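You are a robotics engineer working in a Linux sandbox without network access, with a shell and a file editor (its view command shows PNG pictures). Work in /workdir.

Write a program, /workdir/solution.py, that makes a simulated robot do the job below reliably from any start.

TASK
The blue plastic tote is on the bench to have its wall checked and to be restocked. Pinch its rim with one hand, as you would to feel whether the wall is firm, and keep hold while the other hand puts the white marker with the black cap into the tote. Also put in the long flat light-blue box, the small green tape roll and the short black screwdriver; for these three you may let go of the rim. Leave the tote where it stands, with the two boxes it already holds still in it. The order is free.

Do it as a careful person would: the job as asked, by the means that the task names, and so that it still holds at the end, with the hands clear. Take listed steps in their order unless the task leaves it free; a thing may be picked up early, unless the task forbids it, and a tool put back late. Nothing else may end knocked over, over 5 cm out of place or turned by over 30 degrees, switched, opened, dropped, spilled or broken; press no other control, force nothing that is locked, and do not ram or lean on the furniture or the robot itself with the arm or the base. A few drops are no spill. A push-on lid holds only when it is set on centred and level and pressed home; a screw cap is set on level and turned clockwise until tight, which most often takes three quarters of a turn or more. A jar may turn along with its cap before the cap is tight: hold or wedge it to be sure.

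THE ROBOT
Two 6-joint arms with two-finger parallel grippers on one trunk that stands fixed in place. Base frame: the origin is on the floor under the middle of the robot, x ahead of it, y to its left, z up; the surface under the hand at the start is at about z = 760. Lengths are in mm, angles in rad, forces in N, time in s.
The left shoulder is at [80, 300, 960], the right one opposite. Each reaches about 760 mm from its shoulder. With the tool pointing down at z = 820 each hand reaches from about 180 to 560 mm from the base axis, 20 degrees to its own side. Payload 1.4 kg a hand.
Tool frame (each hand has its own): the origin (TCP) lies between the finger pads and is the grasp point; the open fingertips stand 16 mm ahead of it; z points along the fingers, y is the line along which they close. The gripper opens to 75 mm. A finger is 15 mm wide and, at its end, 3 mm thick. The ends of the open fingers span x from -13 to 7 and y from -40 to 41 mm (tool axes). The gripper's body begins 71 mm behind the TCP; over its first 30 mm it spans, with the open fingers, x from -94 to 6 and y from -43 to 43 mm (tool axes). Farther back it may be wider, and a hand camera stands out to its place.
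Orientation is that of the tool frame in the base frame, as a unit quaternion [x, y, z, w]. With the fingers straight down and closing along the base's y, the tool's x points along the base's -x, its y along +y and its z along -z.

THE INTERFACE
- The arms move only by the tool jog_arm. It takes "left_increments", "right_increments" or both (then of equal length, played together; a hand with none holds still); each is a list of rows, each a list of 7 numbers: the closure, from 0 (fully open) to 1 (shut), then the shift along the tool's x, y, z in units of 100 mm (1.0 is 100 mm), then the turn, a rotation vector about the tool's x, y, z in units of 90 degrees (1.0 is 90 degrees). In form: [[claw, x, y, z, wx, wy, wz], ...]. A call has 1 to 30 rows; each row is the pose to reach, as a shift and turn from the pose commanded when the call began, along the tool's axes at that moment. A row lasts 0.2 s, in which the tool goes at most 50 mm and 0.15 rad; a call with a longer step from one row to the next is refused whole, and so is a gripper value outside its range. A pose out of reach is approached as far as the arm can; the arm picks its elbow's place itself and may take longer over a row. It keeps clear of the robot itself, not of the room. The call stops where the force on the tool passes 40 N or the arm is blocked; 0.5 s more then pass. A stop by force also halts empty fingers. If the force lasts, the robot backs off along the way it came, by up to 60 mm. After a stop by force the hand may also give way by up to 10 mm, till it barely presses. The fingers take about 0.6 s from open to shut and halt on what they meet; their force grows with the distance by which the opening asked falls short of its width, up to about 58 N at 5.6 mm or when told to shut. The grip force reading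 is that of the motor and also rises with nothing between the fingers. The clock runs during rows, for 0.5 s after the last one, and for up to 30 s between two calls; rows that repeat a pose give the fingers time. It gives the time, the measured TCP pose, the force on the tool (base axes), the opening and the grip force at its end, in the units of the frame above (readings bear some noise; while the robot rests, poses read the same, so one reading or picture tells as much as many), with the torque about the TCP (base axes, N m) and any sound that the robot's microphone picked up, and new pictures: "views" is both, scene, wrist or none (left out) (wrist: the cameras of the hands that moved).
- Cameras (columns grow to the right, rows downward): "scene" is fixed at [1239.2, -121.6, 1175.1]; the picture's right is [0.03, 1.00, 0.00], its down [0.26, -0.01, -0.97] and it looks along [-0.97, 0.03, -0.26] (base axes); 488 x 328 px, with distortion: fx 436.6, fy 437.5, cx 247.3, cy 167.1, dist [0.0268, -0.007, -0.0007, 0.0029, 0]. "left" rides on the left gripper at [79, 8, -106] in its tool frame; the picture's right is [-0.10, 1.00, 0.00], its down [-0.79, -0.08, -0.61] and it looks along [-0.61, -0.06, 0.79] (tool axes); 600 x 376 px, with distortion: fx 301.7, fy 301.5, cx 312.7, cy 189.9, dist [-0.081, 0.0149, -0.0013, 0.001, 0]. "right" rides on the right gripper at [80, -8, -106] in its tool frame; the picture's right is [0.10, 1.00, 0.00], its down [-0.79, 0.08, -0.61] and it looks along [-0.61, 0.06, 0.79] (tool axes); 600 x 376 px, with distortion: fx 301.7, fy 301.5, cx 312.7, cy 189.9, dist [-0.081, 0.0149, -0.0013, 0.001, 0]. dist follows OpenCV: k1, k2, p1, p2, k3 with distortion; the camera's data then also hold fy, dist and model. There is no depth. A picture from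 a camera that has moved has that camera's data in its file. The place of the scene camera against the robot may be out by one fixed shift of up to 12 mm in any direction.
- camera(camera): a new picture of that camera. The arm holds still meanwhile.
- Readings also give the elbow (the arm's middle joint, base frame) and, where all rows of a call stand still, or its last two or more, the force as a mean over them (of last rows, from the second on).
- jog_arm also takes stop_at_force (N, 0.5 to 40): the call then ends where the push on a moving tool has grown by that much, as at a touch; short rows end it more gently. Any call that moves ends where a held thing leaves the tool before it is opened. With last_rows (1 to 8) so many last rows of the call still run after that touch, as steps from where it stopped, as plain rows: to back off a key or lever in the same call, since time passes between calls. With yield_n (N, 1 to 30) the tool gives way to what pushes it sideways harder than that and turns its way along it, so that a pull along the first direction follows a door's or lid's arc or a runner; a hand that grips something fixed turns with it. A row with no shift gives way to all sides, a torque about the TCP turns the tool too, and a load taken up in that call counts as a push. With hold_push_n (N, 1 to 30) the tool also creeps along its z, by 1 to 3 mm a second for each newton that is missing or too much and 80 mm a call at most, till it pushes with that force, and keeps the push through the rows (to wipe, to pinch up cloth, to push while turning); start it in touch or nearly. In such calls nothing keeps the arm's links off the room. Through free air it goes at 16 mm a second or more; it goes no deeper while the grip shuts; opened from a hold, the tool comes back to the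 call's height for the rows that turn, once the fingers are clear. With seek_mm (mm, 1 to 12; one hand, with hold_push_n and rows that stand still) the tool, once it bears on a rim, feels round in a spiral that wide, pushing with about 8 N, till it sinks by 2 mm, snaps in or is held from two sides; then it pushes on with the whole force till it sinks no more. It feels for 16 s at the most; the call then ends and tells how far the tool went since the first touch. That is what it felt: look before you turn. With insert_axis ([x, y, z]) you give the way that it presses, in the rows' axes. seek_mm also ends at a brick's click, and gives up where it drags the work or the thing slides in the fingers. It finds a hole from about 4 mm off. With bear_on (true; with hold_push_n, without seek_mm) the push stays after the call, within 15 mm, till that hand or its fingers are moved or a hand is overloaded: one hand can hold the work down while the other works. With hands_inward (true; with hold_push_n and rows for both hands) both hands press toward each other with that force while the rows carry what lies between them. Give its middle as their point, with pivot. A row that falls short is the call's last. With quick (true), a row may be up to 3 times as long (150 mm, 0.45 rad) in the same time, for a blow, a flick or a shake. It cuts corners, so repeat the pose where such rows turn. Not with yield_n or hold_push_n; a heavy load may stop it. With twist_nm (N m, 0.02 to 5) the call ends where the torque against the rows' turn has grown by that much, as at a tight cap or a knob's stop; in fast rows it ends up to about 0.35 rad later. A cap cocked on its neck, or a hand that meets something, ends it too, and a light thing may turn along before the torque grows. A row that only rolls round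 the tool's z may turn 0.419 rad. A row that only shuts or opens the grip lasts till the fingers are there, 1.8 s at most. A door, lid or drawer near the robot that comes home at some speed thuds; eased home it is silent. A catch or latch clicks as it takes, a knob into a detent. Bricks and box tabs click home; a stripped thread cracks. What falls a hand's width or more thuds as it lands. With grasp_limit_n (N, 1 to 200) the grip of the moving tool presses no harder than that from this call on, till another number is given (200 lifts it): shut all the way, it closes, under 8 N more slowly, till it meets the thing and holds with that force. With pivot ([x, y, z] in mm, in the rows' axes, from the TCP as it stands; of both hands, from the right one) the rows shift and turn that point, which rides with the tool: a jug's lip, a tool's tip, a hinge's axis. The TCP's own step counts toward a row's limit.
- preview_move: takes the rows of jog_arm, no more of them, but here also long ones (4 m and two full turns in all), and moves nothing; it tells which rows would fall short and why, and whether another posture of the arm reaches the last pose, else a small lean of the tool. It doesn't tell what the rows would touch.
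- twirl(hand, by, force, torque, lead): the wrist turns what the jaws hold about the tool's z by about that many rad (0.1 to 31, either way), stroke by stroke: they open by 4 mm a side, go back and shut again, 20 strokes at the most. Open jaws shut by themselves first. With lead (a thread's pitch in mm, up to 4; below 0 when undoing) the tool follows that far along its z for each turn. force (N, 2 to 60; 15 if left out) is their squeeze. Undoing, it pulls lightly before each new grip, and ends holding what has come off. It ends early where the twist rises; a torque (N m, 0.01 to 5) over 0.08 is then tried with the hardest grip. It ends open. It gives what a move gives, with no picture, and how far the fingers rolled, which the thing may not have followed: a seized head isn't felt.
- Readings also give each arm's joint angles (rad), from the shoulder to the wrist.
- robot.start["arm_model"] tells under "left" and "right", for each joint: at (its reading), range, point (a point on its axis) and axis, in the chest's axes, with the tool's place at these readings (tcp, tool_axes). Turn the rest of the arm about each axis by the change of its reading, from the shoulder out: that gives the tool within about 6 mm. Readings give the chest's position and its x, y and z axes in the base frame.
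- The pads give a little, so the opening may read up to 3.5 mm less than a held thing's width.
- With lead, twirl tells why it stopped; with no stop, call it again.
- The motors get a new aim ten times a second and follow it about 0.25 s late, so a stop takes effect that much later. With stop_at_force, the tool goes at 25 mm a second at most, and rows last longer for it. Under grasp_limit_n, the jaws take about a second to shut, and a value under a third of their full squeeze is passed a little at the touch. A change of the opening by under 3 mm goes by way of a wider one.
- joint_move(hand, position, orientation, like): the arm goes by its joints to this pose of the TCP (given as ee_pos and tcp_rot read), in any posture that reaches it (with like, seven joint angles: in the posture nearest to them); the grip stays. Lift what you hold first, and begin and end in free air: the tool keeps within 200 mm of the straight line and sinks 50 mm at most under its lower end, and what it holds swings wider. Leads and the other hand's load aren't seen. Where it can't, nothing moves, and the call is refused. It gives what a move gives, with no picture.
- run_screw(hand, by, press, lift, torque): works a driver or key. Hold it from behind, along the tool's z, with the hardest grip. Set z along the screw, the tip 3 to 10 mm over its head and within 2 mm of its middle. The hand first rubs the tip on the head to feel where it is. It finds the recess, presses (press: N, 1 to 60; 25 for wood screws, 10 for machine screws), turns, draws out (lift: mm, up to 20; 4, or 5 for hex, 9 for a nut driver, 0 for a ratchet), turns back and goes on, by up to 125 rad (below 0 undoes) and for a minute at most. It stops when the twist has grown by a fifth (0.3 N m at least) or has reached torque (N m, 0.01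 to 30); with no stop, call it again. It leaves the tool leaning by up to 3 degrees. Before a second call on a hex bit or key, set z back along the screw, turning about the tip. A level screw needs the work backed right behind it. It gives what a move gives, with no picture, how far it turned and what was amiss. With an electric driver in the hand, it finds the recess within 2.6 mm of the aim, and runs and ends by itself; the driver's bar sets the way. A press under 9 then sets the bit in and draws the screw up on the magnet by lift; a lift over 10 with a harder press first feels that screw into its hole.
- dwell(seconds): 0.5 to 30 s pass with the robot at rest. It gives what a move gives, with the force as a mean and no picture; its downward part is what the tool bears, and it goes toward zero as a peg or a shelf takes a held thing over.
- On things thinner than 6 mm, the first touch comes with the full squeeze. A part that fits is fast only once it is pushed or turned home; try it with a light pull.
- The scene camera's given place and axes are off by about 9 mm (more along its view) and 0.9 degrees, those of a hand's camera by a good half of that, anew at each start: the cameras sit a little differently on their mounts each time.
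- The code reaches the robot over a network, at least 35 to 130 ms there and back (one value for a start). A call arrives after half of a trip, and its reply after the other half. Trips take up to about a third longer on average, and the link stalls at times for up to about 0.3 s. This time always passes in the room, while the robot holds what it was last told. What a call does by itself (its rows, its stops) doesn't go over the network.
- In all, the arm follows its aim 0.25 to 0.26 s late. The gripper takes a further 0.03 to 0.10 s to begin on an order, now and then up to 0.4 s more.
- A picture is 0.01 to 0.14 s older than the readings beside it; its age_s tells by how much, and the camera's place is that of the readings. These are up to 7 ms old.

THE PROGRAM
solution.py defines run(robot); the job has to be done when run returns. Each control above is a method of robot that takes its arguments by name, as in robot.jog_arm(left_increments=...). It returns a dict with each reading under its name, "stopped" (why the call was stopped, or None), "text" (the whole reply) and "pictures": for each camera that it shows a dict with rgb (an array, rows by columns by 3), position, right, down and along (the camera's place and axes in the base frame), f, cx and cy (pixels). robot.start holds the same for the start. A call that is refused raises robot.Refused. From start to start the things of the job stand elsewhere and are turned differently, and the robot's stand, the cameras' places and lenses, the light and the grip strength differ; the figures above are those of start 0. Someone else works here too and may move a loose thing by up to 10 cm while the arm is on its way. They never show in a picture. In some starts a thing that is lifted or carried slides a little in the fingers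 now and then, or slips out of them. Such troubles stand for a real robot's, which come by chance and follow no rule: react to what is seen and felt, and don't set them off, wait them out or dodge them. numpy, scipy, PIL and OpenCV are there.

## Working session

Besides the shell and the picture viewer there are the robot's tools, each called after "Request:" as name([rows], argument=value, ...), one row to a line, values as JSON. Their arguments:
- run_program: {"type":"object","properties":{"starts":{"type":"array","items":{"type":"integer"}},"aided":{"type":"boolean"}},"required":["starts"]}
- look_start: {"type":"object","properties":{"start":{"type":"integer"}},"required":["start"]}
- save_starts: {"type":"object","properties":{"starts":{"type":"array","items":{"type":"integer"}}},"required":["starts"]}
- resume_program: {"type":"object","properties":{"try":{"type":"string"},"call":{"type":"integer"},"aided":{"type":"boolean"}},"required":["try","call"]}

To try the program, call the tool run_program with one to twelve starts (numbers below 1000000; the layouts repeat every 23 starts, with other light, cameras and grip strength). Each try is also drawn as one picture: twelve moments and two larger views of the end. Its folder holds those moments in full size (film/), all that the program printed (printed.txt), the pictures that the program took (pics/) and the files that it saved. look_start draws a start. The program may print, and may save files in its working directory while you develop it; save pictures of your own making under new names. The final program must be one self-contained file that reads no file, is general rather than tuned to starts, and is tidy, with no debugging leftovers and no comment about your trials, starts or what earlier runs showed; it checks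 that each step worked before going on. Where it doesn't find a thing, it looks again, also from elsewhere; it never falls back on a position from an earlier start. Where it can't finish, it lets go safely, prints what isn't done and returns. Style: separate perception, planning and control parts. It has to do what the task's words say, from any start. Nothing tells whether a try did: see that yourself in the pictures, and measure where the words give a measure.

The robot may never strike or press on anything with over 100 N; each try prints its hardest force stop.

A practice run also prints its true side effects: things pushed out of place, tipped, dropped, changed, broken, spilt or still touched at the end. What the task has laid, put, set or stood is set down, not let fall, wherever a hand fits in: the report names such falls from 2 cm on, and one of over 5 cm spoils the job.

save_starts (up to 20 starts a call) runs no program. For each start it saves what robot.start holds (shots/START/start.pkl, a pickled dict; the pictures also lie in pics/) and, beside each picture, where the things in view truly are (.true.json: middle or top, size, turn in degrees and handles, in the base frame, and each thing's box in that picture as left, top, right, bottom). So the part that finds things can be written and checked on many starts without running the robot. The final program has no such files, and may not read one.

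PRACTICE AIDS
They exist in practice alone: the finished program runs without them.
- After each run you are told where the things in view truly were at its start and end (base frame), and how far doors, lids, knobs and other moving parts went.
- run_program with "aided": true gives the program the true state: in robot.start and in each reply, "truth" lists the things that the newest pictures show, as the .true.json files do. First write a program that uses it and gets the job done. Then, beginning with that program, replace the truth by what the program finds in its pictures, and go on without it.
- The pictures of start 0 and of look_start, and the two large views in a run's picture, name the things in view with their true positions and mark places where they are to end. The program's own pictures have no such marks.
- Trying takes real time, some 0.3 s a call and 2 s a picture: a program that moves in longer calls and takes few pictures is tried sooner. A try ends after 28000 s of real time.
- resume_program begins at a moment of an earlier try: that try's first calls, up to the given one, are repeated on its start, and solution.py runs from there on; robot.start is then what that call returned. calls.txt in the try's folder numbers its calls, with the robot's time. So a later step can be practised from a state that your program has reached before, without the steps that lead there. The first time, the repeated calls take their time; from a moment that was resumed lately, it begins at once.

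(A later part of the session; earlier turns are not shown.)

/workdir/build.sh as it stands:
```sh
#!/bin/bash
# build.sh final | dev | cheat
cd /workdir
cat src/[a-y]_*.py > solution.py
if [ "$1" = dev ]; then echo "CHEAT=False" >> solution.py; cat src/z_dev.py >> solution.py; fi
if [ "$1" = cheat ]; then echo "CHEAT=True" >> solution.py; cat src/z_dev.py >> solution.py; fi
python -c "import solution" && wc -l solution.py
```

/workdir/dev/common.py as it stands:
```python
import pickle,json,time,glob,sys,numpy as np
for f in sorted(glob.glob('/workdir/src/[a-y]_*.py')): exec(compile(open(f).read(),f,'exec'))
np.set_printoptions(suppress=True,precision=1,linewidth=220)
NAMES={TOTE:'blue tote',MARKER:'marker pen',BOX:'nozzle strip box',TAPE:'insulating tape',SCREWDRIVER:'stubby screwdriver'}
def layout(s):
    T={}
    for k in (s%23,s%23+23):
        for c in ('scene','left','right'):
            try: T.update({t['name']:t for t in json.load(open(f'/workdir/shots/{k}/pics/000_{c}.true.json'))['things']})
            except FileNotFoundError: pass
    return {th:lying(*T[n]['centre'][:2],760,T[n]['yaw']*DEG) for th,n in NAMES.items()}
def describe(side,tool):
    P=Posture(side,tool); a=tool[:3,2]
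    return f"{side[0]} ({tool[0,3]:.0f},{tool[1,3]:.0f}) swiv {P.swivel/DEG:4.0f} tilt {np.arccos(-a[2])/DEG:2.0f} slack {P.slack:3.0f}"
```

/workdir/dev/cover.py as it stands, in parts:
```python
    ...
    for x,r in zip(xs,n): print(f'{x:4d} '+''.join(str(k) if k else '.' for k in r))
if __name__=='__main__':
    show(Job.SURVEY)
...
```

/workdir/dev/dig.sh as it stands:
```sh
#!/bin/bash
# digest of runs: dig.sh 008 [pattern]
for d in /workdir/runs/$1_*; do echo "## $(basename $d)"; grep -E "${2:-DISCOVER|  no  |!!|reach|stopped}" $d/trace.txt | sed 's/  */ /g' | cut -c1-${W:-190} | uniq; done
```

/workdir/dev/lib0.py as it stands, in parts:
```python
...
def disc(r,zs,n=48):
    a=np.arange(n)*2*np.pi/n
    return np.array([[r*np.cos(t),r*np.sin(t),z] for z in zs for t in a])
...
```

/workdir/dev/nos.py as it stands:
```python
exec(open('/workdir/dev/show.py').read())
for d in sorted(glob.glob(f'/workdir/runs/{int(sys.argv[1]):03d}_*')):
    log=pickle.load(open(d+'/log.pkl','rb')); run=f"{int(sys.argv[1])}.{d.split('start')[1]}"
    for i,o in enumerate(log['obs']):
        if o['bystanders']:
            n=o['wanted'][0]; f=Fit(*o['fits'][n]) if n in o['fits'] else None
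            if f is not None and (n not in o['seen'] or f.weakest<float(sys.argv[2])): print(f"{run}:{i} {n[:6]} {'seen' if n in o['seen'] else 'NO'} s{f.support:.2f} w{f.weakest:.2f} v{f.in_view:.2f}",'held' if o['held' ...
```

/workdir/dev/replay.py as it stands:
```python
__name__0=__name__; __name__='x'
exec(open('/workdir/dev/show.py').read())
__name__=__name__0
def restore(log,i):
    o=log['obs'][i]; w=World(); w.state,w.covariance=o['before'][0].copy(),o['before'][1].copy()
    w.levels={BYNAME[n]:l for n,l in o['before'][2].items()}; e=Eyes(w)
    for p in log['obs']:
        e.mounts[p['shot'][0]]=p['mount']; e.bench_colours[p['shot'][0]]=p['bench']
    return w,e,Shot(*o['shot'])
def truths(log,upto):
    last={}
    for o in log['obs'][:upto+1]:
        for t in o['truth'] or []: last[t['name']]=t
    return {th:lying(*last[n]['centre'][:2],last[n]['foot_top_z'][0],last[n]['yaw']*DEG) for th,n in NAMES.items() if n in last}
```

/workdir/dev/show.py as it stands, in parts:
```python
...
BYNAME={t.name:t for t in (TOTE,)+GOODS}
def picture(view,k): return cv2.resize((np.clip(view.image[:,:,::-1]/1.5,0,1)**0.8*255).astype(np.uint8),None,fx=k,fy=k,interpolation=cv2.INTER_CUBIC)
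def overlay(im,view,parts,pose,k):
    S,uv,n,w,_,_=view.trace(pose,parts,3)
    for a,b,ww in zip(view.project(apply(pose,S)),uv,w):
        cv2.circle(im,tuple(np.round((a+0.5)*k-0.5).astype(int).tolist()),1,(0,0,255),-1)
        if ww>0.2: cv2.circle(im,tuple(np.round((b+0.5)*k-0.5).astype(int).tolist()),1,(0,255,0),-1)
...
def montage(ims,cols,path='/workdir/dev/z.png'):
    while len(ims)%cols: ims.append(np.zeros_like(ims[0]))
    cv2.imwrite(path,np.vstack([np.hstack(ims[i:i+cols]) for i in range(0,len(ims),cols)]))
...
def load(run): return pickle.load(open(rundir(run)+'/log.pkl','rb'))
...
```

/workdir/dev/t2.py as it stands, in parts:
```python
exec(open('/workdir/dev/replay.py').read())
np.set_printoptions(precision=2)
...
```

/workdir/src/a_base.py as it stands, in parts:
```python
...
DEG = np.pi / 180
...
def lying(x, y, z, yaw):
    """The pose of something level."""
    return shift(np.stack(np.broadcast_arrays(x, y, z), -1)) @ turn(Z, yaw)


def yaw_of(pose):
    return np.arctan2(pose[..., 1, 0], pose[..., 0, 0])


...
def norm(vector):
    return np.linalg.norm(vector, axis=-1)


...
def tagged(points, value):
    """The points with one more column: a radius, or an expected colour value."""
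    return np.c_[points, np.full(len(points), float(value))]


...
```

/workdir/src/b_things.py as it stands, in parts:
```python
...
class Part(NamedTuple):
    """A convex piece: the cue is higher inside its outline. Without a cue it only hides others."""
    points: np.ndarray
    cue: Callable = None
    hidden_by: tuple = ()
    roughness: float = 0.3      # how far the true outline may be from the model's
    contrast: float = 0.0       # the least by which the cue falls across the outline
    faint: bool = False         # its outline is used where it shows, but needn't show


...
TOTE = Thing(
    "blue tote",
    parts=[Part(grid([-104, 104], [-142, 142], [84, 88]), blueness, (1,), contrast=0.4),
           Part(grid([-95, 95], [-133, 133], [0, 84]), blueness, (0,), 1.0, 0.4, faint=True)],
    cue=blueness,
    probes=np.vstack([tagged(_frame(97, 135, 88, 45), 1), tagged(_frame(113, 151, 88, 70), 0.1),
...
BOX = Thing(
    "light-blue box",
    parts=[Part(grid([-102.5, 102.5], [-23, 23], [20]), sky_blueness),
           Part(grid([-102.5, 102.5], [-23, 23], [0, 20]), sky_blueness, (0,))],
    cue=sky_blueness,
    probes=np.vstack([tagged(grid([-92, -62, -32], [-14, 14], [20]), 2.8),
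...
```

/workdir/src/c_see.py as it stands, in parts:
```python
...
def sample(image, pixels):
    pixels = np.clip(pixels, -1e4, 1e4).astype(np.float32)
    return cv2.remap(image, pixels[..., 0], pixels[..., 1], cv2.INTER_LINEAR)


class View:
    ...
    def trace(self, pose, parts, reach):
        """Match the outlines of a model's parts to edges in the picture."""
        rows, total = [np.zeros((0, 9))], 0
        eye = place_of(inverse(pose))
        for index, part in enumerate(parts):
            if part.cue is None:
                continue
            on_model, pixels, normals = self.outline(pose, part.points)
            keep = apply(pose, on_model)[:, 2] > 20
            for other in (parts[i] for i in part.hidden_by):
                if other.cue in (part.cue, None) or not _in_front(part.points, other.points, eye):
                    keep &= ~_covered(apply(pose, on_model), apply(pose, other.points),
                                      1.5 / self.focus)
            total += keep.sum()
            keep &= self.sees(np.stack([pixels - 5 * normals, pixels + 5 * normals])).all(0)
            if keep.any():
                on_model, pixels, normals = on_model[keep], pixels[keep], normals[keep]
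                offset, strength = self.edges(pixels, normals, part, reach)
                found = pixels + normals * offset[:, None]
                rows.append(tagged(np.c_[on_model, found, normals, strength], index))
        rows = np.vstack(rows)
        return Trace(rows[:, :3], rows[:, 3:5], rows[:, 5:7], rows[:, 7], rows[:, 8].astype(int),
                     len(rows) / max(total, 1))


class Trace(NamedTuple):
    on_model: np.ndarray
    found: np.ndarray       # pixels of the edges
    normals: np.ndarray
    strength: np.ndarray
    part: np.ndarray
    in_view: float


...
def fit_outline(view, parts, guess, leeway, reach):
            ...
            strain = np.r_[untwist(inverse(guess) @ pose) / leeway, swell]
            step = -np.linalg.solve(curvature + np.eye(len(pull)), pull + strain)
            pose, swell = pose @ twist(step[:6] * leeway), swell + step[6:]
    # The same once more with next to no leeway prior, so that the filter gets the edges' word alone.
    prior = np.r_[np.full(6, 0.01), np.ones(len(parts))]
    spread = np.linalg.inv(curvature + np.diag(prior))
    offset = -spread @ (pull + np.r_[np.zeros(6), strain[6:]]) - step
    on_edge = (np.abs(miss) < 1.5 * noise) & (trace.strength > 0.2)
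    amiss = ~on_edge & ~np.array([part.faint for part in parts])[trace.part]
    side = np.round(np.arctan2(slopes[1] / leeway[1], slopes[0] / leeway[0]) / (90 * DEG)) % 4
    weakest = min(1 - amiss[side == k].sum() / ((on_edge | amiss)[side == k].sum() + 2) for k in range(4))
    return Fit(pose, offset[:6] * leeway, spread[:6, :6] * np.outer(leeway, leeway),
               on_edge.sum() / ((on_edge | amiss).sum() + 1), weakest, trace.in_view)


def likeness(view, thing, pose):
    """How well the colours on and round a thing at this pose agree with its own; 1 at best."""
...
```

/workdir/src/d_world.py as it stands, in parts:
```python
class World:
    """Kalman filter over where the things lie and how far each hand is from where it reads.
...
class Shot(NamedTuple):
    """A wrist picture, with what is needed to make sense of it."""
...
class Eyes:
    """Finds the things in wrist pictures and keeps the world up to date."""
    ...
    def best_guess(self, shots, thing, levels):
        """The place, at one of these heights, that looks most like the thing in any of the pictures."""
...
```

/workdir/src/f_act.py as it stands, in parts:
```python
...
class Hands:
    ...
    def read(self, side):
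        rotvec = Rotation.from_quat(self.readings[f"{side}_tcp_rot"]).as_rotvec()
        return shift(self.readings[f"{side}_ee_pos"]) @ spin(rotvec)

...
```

```bash
cd /workdir && W=200 dev/dig.sh 009 'DISCOVER|  no  |!!|reach|stopped' && python dev/nos.py 9 0.6
```

```text
## 009_start100
 DISCOVER blue tote | q0.71 s0.97 w0.91 v0.85 l0.60 at [437. -54. 767.] 176 err [ 15. -14.] 1 | q0.35 s0.98 w1.00 v0.34 l0.67 at [355. -25. 761.] 86 err [-67. 15.] -89
 DISCOVER tape roll | q0.99 s0.99 w1.00 v1.00 l1.00 at [369. 409. 764.] 0 err [-5. 10.] -79
 DISCOVER light-blue box | q0.84 s0.96 w0.83 v0.94 l0.92 at [483. 265. 758.] -134 err [3. 8.] 2 | q0.21 s0.68 w0.19 v0.85 l0.49 at [534. 315. 755.] -134 err [54. 58.] 2
 DISCOVER marker | q0.79 s0.92 w0.90 v1.00 l0.82 at [ 524. -278. 760.] -76 err [11. -1.] -0 | q0.25 s0.62 w0.67 v0.49 l0.64 at [ 655. -383. 760.] -108 err [ 142. -106.] -32
 DISCOVER screwdriver | q0.75 s0.97 w1.00 v1.00 l0.60 at [ 454. -422. 762.] 160 err [1. 1.] -0 | q0.17 s0.50 w0.33 v0.68 l0.49 at [450. 666. 762.] -178 err [ -3. 1089.] 22
## 009_start101
 DISCOVER blue tote | q0.78 s0.99 w1.00 v0.89 l0.62 at [443. 18. 747.] 94 err [-12. 13.] -2 | q0.69 s0.98 w1.00 v0.73 l0.59 at [516. 16. 753.] 8 err [61. 11.] -88
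 DISCOVER tape roll | q0.87 s0.93 w0.88 v1.00 l1.00 at [388. 326. 761.] -0 err [-5. 5.] -67
 DISCOVER light-blue box | q0.90 s0.99 w1.00 v1.00 l0.81 at [404. 187. 753.] -7 err [2. 6.] 2 | q0.13 s0.67 w0.20 v0.63 l0.31 at [468. 176. 752.] 173 err [66. -5.] 2
 DISCOVER marker | q0.74 s0.87 w0.79 v0.86 l0.91 at [ 440. -229. 758.] 88 err [ 6. -2.] 0 | q0.34 s0.60 w0.56 v1.00 l0.58 at [ 648. -380. 761.] -108 err [ 214. -153.] -16
 DISCOVER screwdriver | q0.81 s0.97 w1.00 v1.00 l0.69 at [ 393. -434. 762.] 42 err [ 8. -1.] 2 | q0.18 s0.56 w0.38 v0.94 l0.28 at [443. 664. 767.] -180 err [ 58. 1097.] -40
 #108 t180.6 r n4 d[ 0.6 12.3 10.1] -> [317.4, -380.3, 928.1] gap 75.2 ff 0.0 F [-0.3, 1.6, -0.2] right hand out of reach, approached as far as the arm can: row 4 (row 4: joint 4, 6 at its end (1 is a
## 009_start102
 DISCOVER blue tote | q0.69 s0.98 w0.95 v0.78 l0.55 at [528. -3. 740.] 89 err [1. 7.] 1 | q0.65 s0.95 w0.93 v0.68 l0.68 at [630. 22. 755.] 164 err [103. 32.] 76
 DISCOVER tape roll | q0.80 s0.93 w0.92 v1.00 l0.80 at [643. 318. 761.] -0 err [14. -2.] -76
 DISCOVER light-blue box | q0.93 s0.99 w1.00 v1.00 l0.88 at [453. 268. 757.] 4 err [10. -1.] 0 | q0.27 s0.65 w0.57 v0.68 l0.44 at [528. 271. 756.] -176 err [85. 2.] -0
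 DISCOVER marker | q0.71 s0.87 w0.85 v1.00 l0.78 at [ 558. -250. 760.] 80 err [ 4. -11.] -1 | q0.44 s0.80 w0.75 v0.67 l0.57 at [ 563. -319. 758.] -82 err [ 9. -80.] 17
 DISCOVER screwdriver | q0.75 s0.95 w0.88 v1.00 l0.71 at [ 552. -373. 763.] 178 err [ -7. -11.] -3 | q0.20 s0.50 w0.67 v0.82 l0.25 at [693. 302. 760.] 60 err [134. 664.] 59
 no marker at [ 553. -256. 760.] 80 err [-15. -72.] -0 s0.38 w0.22 v0.99 l0.41 obs44
!! the marker isn't where it was
 DISCOVER marker | q0.74 s0.92 w0.92 v0.91 l0.69 at [ 571. -199. 760.] 79 err [ 3. -15.] -1 | q0.14 s0.39 w0.31 v0.88 l0.40 at [ 635. -586. 761.] 69 err [ 67. -402.] -11
## 009_start104
 DISCOVER blue tote | q0.63 s0.99 w1.00 v0.69 l0.55 at [544. -75. 771.] 179 err [ 4. -25.] -1 | q0.29 s0.98 w1.00 v0.30 l0.64 at [469. -74. 761.] 3 err [-71. -24.] 3
 DISCOVER tape roll | q0.72 s0.92 w0.80 v1.00 l0.76 at [625. 496. 759.] -0 err [ 2. 25.] 37
 DISCOVER light-blue box | q0.62 s0.90 w0.88 v1.00 l0.55 at [578. 190. 759.] 164 err [ 6. 19.] 2 | q0.09 s0.36 w0.21 v0.96 l0.30 at [472. 212. 759.] -16 err [-100. 41.] 2
 DISCOVER marker | q0.91 s0.98 w1.00 v1.00 l0.86 at [ 516. -281. 757.] 11 err [11. 8.] 0 | q0.17 s0.43 w0.50 v0.61 l0.52 at [ 614. -278. 763.] 176 err [109. 11.] -15
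 DISCOVER screwdriver | q0.71 s0.94 w0.94 v1.00 l0.61 at [ 562. -364. 762.] -160 err [14. 6.] -1 | q0.22 s0.52 w0.33 v0.81 l0.54 at [412. 642. 762.] 10 err [-136. 1012.] -11
## 009_start106
 DISCOVER blue tote | q0.79 s0.97 w0.96 v0.80 l0.69 at [464. 8. 774.] 56 err [13. 19.] -1 | q0.42 s0.87 w0.75 v0.52 l0.74 at [353. -13. 764.] 143 err [-98. -2.] 86
 DISCOVER tape roll | q0.82 s0.92 w0.86 v1.00 l0.93 at [501. 486. 762.] -0 err [ 28. -11.] 67
 DISCOVER light-blue box | q0.62 s0.95 w0.81 v1.00 l0.53 at [438. 273. 754.] 38 err [ 16. -16.] -2 | q0.16 s0.70 w0.53 v0.67 l0.13 at [298. 633. 767.] 83 err [-124. 344.] 43
 DISCOVER marker | q0.86 s0.97 w0.96 v1.00 l0.82 at [ 476. -259. 759.] 148 err [ -2. -18.] -3 | q0.29 s0.64 w0.50 v1.00 l0.42 at [659. 63. 757.] 104 err [181. 304.] -47
 DISCOVER screwdriver | q0.48 s0.94 w1.00 v0.48 l0.71 at [ 502. -404. 764.] -124 err [-28. -25.] -13 | q0.23 s0.50 w0.42 v0.77 l0.54 at [622. 28. 757.] 81 err [ 92. 407.] 12
 DISCOVER screwdriver | q0.17 s0.42 w0.44 v0.72 l0.43 at [628. 45. 756.] 77 err [ 98. 424.] 8 | q0.11 s0.42 w0.29 v1.00 l0.22 at [292. 622. 761.] 100 err [-238. 1001.] 31
 DISCOVER screwdriver | q0.21 s0.52 w0.38 v0.80 l0.42 at [620. 33. 756.] 80 err [ 90. 412.] 11 | q0.11 s0.45 w0.57 v0.59 l0.17 at [697. 24. 759.] 65 err [167. 403.] -4
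 DISCOVER screwdriver | q0.77 s0.97 w1.00 v1.00 l0.64 at [ 515. -410. 760.] -115 err [-15. -31.] -4 | q0.13 s0.41 w0.25 v1.00 l0.40 at [280. 406. 766.] 0 err [-250. 785.] -69
## 009_start107
 DISCOVER blue tote | q0.84 s0.99 w1.00 v0.90 l0.72 at [415. -78. 756.] 58 err [-3. 10.] 1 | q0.40 s0.93 w0.93 v0.45 l0.63 at [ 398. -140. 762.] 151 err [-20. -52.] -86
 DISCOVER tape roll | q0.81 s0.92 w0.77 v0.95 l1.00 at [452. 393. 761.] -0 err [4. 1.] 12
 DISCOVER light-blue box | q0.44 s0.67 w0.52 v1.00 l0.85 at [501. 232. 760.] 83 err [5. 3.] -1 | q0.18 s0.48 w0.25 v0.83 l0.56 at [503. 297. 759.] -96 err [ 7. 68.] 0
 DISCOVER marker | q0.78 s0.92 w0.87 v1.00 l0.82 at [ 429. -398. 759.] 150 err [ -0. -11.] -1 | q0.28 s0.52 w0.45 v0.76 l0.68 at [ 689. -249. 757.] -21 err [260. 138.] 8
 DISCOVER screwdriver | q0.66 s0.90 w0.83 v1.00 l0.64 at [ 446. -524. 762.] -149 err [ -4. -12.] -3 | q0.22 s0.52 w0.55 v0.71 l0.41 at [570. -26. 757.] 84 err [120. 486.] 50
 DISCOVER light-blue box | q0.23 s0.83 w0.71 v0.28 l0.85 at [506. 216. 759.] 84 err [ 10. -13.] 0 | q0.12 s0.61 w0.25 v0.70 l0.19 at [ 658. -390. 762.] 168 err [ 162. -619.] 84
 DISCOVER light-blue box | q0.08 s0.44 w0.19 v1.00 l0.19 at [ 652. -406. 759.] 170 err [ 156. -635.] 86 | q0.07 s0.39 w0.32 v0.71 l0.14 at [ 578. -556. 758.] -90 err [ 82. -785.] 6
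 DISCOVER light-blue box | q0.44 s0.66 w0.51 v1.00 l0.86 at [507. 228. 758.] 84 err [11. -1.] -0 | q0.12 s0.40 w0.29 v0.78 l0.34 at [514. 300. 759.] -97 err [18. 71.] -1
 DISCOVER light-blue box | q0.48 s0.81 w0.67 v0.74 l0.60 at [508. 225. 757.] 84 err [12. -4.] -0 | q0.10 s0.58 w0.17 v0.52 l0.41 at [515. 296. 759.] -96 err [19. 67.] 0
9.101:45 marker seen s0.84 w0.56 v0.96 
9.101:58 screwd seen s0.88 w0.54 v0.71 
9.102:44 marker NO s0.38 w0.22 v0.99 
9.102:53 marker seen s0.76 w0.56 v1.00 
9.102:63 tape r seen s0.84 w0.50 v1.00 
9.102:66 screwd seen s0.89 w0.42 v1.00 
9.102:68 screwd seen s0.92 w0.56 v1.00 
9.104:60 screwd seen s0.88 w0.46 v1.00 
9.107:39 marker seen s0.83 w0.56 v1.00 
9.107:70 screwd seen s0.81 w0.46 v0.93 
```

View /workdir/runs/009_start107/film.png

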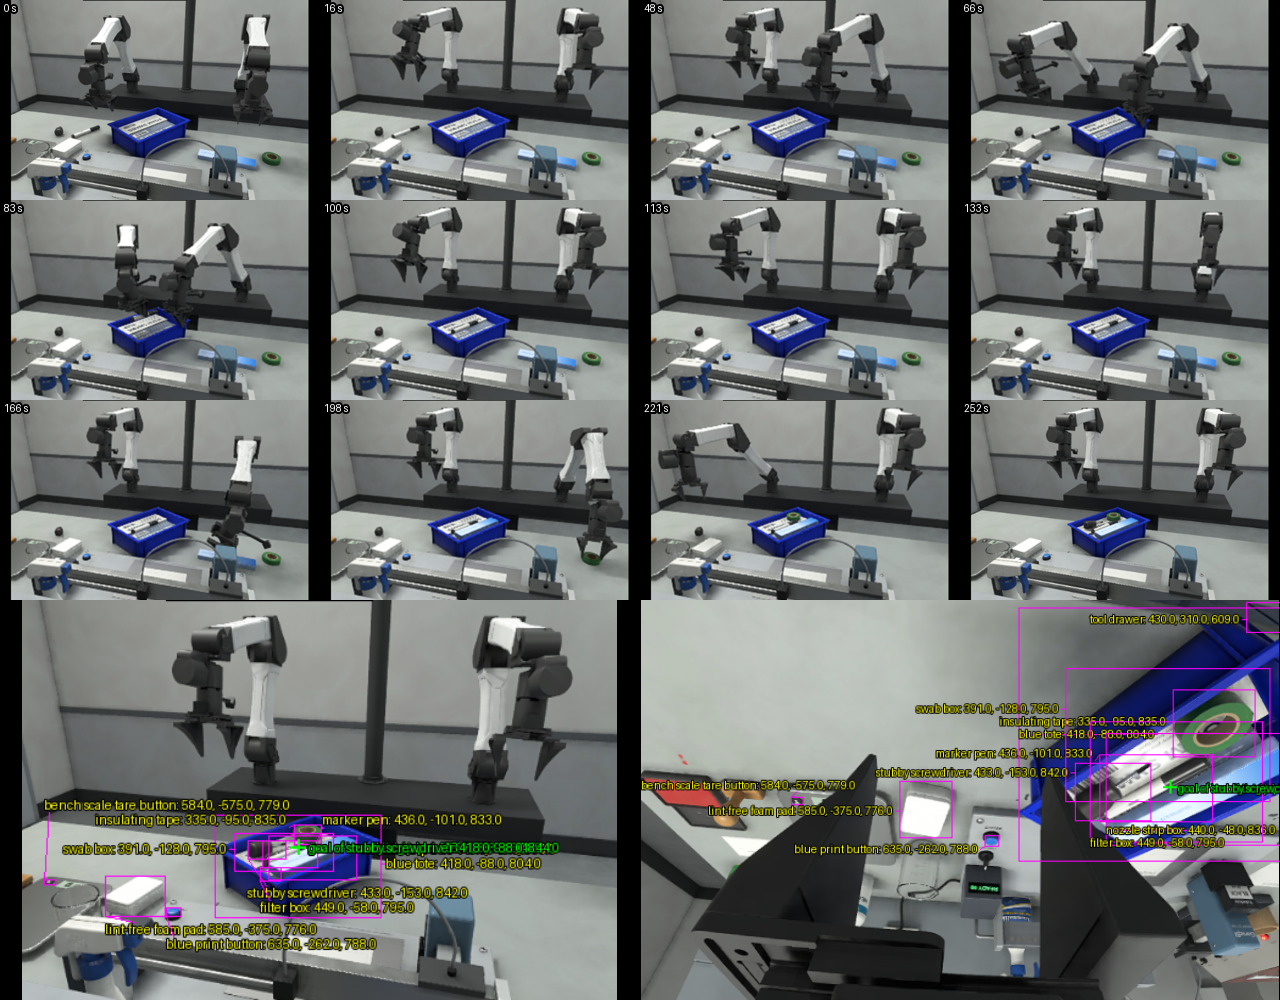

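```bash
cd /workdir && cat > dev/disc.py <<'EOF'
exec(open('/workdir/dev/replay.py').read())
def restore_disc(d):
    w=World(); w.state,w.covariance=d['before'][0].copy(),d['before'][1].copy()
    w.levels={BYNAME[n]:l for n,l in d['before'][2].items()}; e=Eyes(w); e.mounts=d['mounts']; e.bench_colours=d['bench']
    th=BYNAME[d['thing']]; t=d['truth'].get(NAMES[th])
    return w,e,th,[Shot(*s) for s in d['shots']],(None if t is None else lying(*t['centre'][:2],t['foot_top_z'][0],t['yaw']*DEG))
def cands(d):
    w,e,th,shots,T=restore_disc(d); out=[]; m=Eyes._match
    def m2(view,camera,thing,pose,nudges):
        f=m(view,camera,thing,pose,nudges); W=camera@f.pose; l=likeness(view,thing,f.pose)
        ang=0 if th.round or T is None else abs(np.sin((yaw_of(W)-yaw_of(T))/(1 if th in(TOTE,BOX) else 2)))
        ok=T is not None and norm(W[:2,3]-T[:2,3])<50 and ang<.3
        out.append(dict(f=f,view=view,W=W,l=l,q=f.merit*np.sqrt(l),ok=ok)); return f
    Eyes._match=staticmethod(m2); t=time.time(); g=e.best_guess(shots,th,d['levels']); Eyes._match=staticmethod(m)
    return th,sorted(out,key=lambda c:-c['q']),g,T,time.time()-t
if __name__=='__main__' and sys.argv[0].endswith('disc.py'):
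    ims=[]
    for a in sys.argv[1:]:
        run,i,n=a.split(':'); th,C,g,T,t=cands(load(run)['disc'][int(i)])
        for c in C[:int(n)]:
            k=0.85; im=picture(c['view'],k); f=c['f']; overlay(im,c['view'],th.parts,f.pose,k)
            m=cv2.resize(c['view'].usable,None,fx=k,fy=k,interpolation=cv2.INTER_NEAREST).astype(np.uint8)
            cv2.drawContours(im,cv2.findContours(m,cv2.RETR_LIST,cv2.CHAIN_APPROX_SIMPLE)[0],-1,(0,160,160),1)
            cv2.putText(im,f"{run} {c['ok']} q{c['q']:.2f} s{f.support:.2f} w{f.weakest:.2f} v{f.in_view:.2f} l{c['l']:.2f}",(5,310),0,0.55,(0,255,255),2); ims.append(im)
    montage(ims,3)
EOF
python dev/disc.py 9.101:0:3 9.102:0:3 9.107:2:3 9.106:4:3
```

```text
(no output)
```

View /workdir/dev/z.png

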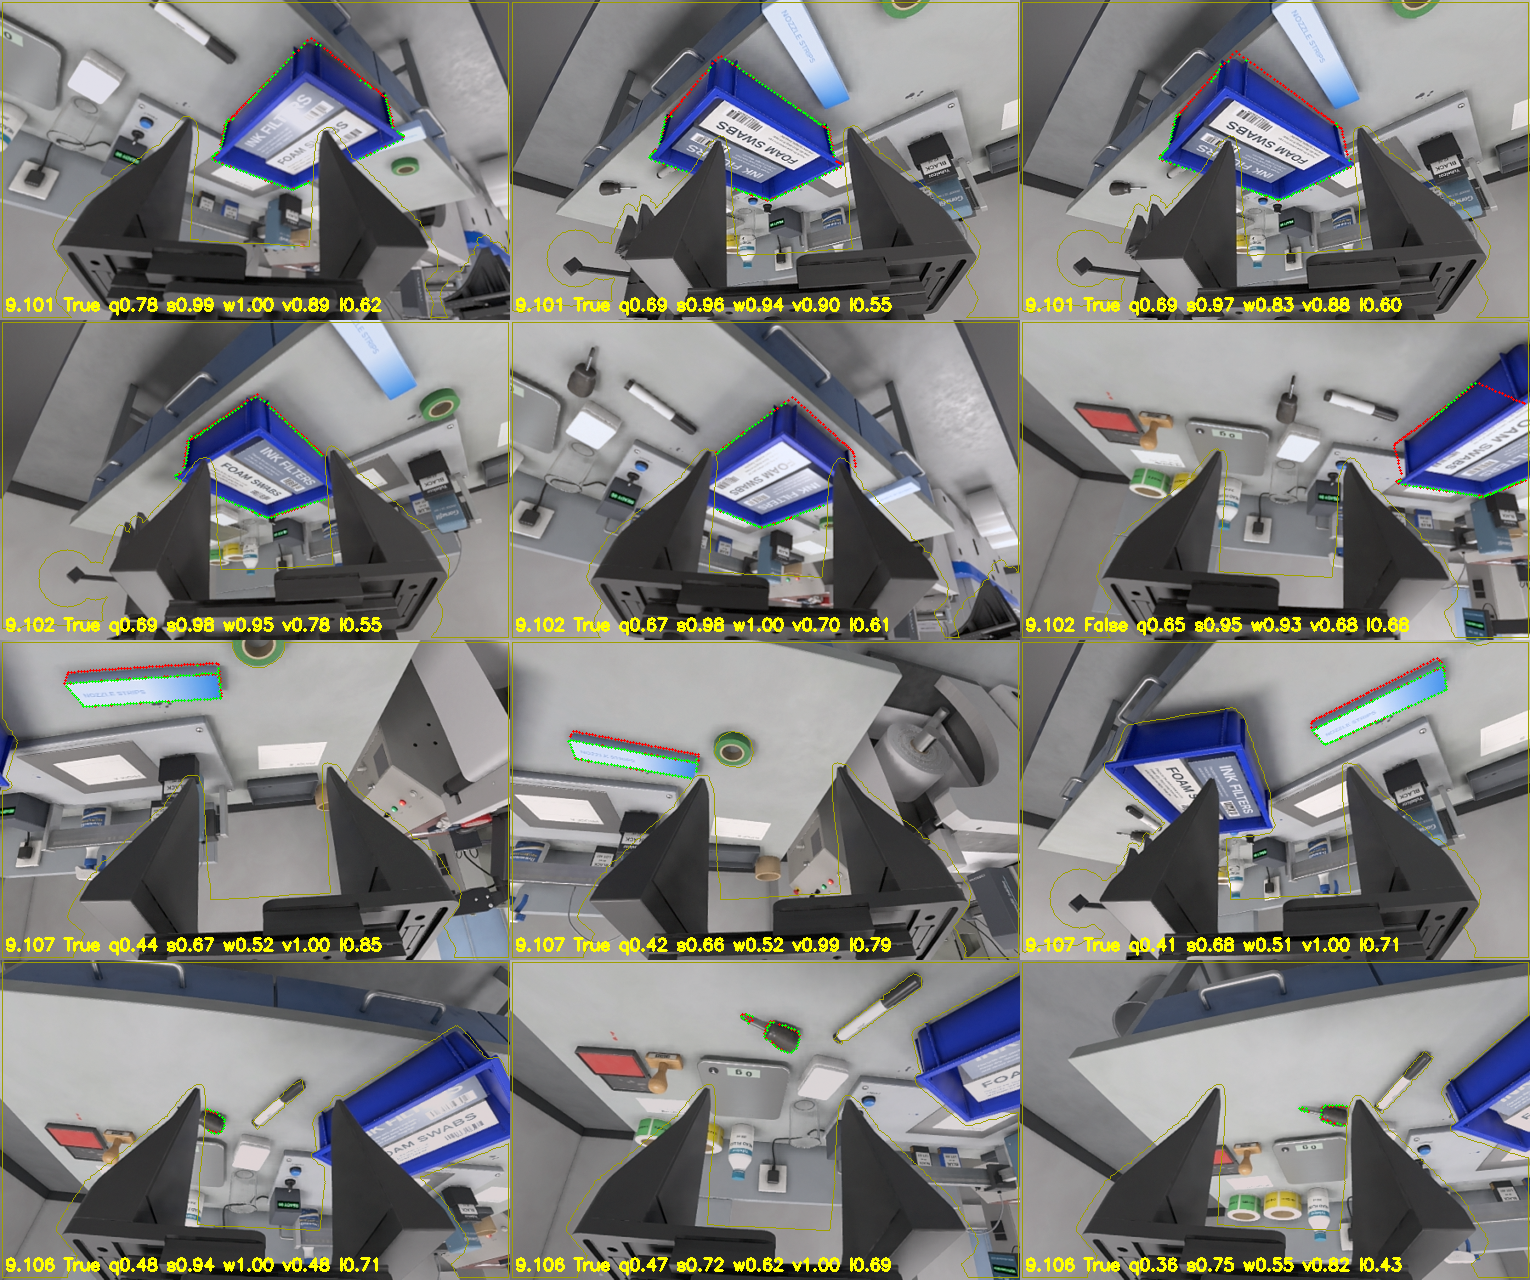

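```bash
cd /workdir && cat > dev/ed.py <<'EOF'
B,C,D,E,F,Zd,A=['/workdir/src/'+n for n in ('b_things.py','c_see.py','d_world.py','e_plan.py','f_act.py','z_dev.py','a_base.py')]
def sub(f,a,b):
    s=open(f).read(); assert s.count(a)==1,(f,a,s.count(a)); open(f,'w').write(s.replace(a,b))
def between(f,a,b,new):
    s=open(f).read(); i=s.index(a); j=s.index(b,i); open(f,'w').write(s[:i]+new+s[j:])
EOF
python - <<'EOF'
exec(open('/workdir/dev/ed.py').read())
sub(B,'''    faint: bool = False         # its outline is used where it shows, but needn't show
''','''    excuse: float = -np.inf     # the outline may be lost in shade, where the cue beyond is under this
''')
sub(B,'''1.0, 0.4, faint=True)''','''1.0, 0.4, excuse=0.6)''')
sub(B,'''[0, 20]), sky_blueness, (0,))],''','''[0, 20]), sky_blueness, (0,), excuse=2.5)],''')
sub(C,'''[np.zeros((0, 9))], 0''','''[np.zeros((0, 10))], 0''')
sub(C,'''                rows.append(tagged(np.c_[on_model, found, normals, strength], index))
        rows = np.vstack(rows)
        return Trace(rows[:, :3], rows[:, 3:5], rows[:, 5:7], rows[:, 7], rows[:, 8].astype(int),
                     len(rows) / max(total, 1))
''','''                due = part.cue(sample(self.image, (pixels + 5 * normals)[None])[0]) > part.excuse
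                rows.append(tagged(np.c_[on_model, found, normals, strength, due], index))
        rows = np.vstack(rows)
        return Trace(rows[:, :3], rows[:, 3:5], rows[:, 5:7], rows[:, 7], rows[:, 8] > 0,
                     rows[:, 9].astype(int), len(rows) / max(total, 1))
''')
sub(C,'''    strength: np.ndarray
    part''','''    strength: np.ndarray
    due: np.ndarray         # whether there ought to be an edge
    part''')
sub(C,'''    amiss = ~on_edge & ~np.array([part.faint for part in parts])[trace.part]
''','''    amiss = ~on_edge & trace.due
''')
EOF
sed -i 's/S,uv,n,w,_,_=view.trace/S,uv,n,w,*_=view.trace/' dev/show.py
cat > dev/discall.py <<'EOF'
exec(open('/workdir/dev/disc.py').read())
from multiprocessing import Pool
def work(d):
    log=pickle.load(open(d+'/log.pkl','rb')); out=os.path.basename(d)
    for x in log['disc'][:5]:
        th,C,g,T,t=cands(x); a=[c for c in C if c['ok']]; b=[c for c in C if not c['ok']]
        out+=f" | {th.name[:5]} {a[0]['q'] if a else 0:.2f} {b[0]['q'] if b else 0:.2f} {t:.0f}s"
    return out
import os
with Pool(2) as p:
    for l in p.imap(work,sorted(sum([glob.glob(f'/workdir/runs/{int(r):03d}_*') for r in sys.argv[1:]],[]))): print(l)
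EOF
OMP_NUM_THREADS=1 python dev/discall.py 9; sed 's/  */ /g' runs/009_start101/trace.txt | grep -B4 -A3 '#108' | cut -c1-330
```

```text
009_start100 | blue  0.71 0.17 3s | tape  0.99 0.00 0s | light 0.92 0.23 2s | marke 0.79 0.25 2s | screw 0.75 0.17 2s
009_start101 | blue  0.76 0.27 4s | tape  0.87 0.00 0s | light 0.90 0.26 2s | marke 0.74 0.34 2s | screw 0.81 0.39 2s
009_start102 | blue  0.69 0.29 3s | tape  0.80 0.00 0s | light 0.93 0.31 2s | marke 0.71 0.44 3s | screw 0.75 0.33 2s
009_start104 | blue  0.63 0.29 3s | tape  0.72 0.00 0s | light 0.67 0.15 2s | marke 0.91 0.50 2s | screw 0.71 0.22 2s
009_start106 | blue  0.78 0.39 3s | tape  0.82 0.00 0s | light 0.72 0.29 3s | marke 0.86 0.29 2s | screw 0.48 0.35 2s
009_start107 | blue  0.84 0.42 3s | tape  0.81 0.00 0s | light 0.88 0.31 2s | marke 0.78 0.28 2s | screw 0.66 0.22 2s
== plan 
 #106 t174.4 l n11 d[280.1 97.7 -70. ] -> [284.0, 335.4, 999.4] gap 74.0 ff 0.1 F [4.0, -0.8, 2.3] 
== pick_up screwdriver right cost 11.1 spot [ 66.3 -22. ] 90 tilt 31 slack 35 goal [495.6 71. 851.1]
 #107 t179.2 r n20 d[-28.4 -37.3 64.4] -> [310.0, -372.0, 937.8] gap 75.2 ff 0.0 F [-4.7, 0.9, -1.5] 
 #108 t180.6 r n4 d[ 0.6 12.3 10.1] -> [317.4, -380.3, 928.1] gap 75.2 ff 0.0 F [-0.3, 1.6, -0.2] right hand out of reach, approached as far as the arm can: row 4 (row 4: joint 4, 6 at its end (1 is at the shoulder); short by 2.0 mm and 0.052 rad)
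 SEE screwdri at [ 397. -433. 760.] 42 err [12. -0.] 2 s0.88 w0.54 v0.71 l0.64 obs58
 obs58 right hand err [ 2. 8. -7.] [-3.9 -2. -2.8] change [ 0. 1. -0.] [-0.2 -0. -0.1]
 #110 t183.7 r n6 d[ 17.7 103.1 62.1] -> [374.2, -444.4, 844.5] gap 59.8 ff 0.1 F [0.9, 0.0, 1.4] 
```

```bash
cd /workdir && ./build.sh dev && W=150 dev/dig.sh 009 '== (pick_up)' && python dev/show.py 9.100:$(python -c "
import pickle;print(len(pickle.load(open('runs/009_start100/log.pkl','rb'))['obs'])-1)") 9.101:$(python -c "
import pickle;print(len(pickle.load(open('runs/009_start101/log.pkl','rb'))['obs'])-1)") 9.102:$(python -c "
import pickle;print(len(pickle.load(open('runs/009_start102/log.pkl','rb'))['obs'])-1)") 9.106:$(python -c "
import pickle;print(len(pickle.load(open('runs/009_start106/log.pkl','rb'))['obs'])-1)")
```

```text
1591 solution.py
## 009_start100
== pick_up marker right cost 1.3 spot [ 0. 22.] 90 tilt 20 slack 87 goal [425.2 -65.3 845.4]
== pick_up light-blue box left cost 2.0 spot [48. 0.] -90 tilt 10 slack 58 goal [380.7 -27.2 845. ]
== pick_up tape roll left cost 0.6 spot [-48. -66.] 180 tilt 15 slack 41 goal [474.2 29.3 845.3]
== pick_up screwdriver right cost 1.1 spot [-48. 44.] 90 tilt 10 slack 38 goal [473.3 -57.1 845. ]
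## 009_start101
== pick_up marker right cost 2.6 spot [ 3.7 -22. ] -90 tilt 28 slack 65 goal [477. 6.6 844.4]
== pick_up light-blue box left cost 1.9 spot [-36. 0.] -90 tilt 25 slack 45 goal [459.1 -26.9 845.5]
== pick_up tape roll left cost 2.3 spot [48. 66.] -150 tilt 0 slack 51 goal [388.3 50.6 844. ]
== pick_up screwdriver right cost 11.1 spot [ 66.3 -22. ] 90 tilt 31 slack 35 goal [495.6 71. 851.1]
## 009_start102
== pick_up marker right cost 3.3 spot [ 3.7 22. ] -90 tilt 26 slack 45 goal [510. -24.1 844.1]
== pick_up marker right cost 3.8 spot [ 3.7 22. ] -90 tilt 34 slack 103 goal [506.1 -24.5 844.6]
== pick_up light-blue box left cost 2.6 spot [48. 0.] -90 tilt 25 slack 30 goal [530.9 25.7 845.5]
== pick_up tape roll left cost 2.4 spot [-48. 66.] 180 tilt 35 slack 40 goal [468.2 -57.4 845.1]
== pick_up screwdriver right cost 1.7 spot [-33.8 -44. ] 90 tilt 36 slack 41 goal [598.2 -62.4 845.1]
## 009_start104
== pick_up marker right cost 1.4 spot [-1.3 22. ] -90 tilt 31 slack 39 goal [550.9 -66.7 845.3]
== pick_up light-blue box left cost 4.5 spot [48. 0.] -90 tilt 35 slack 32 goal [504.2 -25.4 845.1]
== pick_up tape roll left cost 2.6 spot [-48. -66.] 150 tilt 35 slack 35 goal [589.6 37.7 845.1]
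== pick_up screwdriver right cost 3.8 spot [-52.3 44. ] 90 tilt 38 slack 28 goal [599.4 -55.6 845. ]
## 009_start106
== pick_up marker right cost 1.4 spot [ 2.5 -22. ] 90 tilt 17 slack 63 goal [473. -40.9 843.9]
== pick_up light-blue box left cost 1.9 spot [48. 0.] -90 tilt 20 slack 51 goal [480.4 14.3 845.4]
== pick_up tape roll left cost 0.6 spot [-48. 66.] 180 tilt 5 slack 50 goal [378.3 -26. 844.5]
== pick_up screwdriver right cost 1.0 spot [-48. -44.] 90 tilt 5 slack 41 goal [ 484.5 -107.7 844.5]
## 009_start107
== pick_up marker right cost 1.0 spot [ 1.3 -22. ] 90 tilt 13 slack 56 goal [ 440.9 -106.3 844.4]
== pick_up light-blue box left cost 1.9 spot [48. 0.] 90 tilt 20 slack 39 goal [445.4 -49.7 845.4]
== pick_up tape roll left cost 0.9 spot [-48. 66.] 180 tilt 20 slack 45 goal [347. -92.7 845.4]
== pick_up screwdriver right cost 1.3 spot [-48. -44.] 90 tilt 5 slack 65 goal [ 455.1 -171.4 844.5]
```

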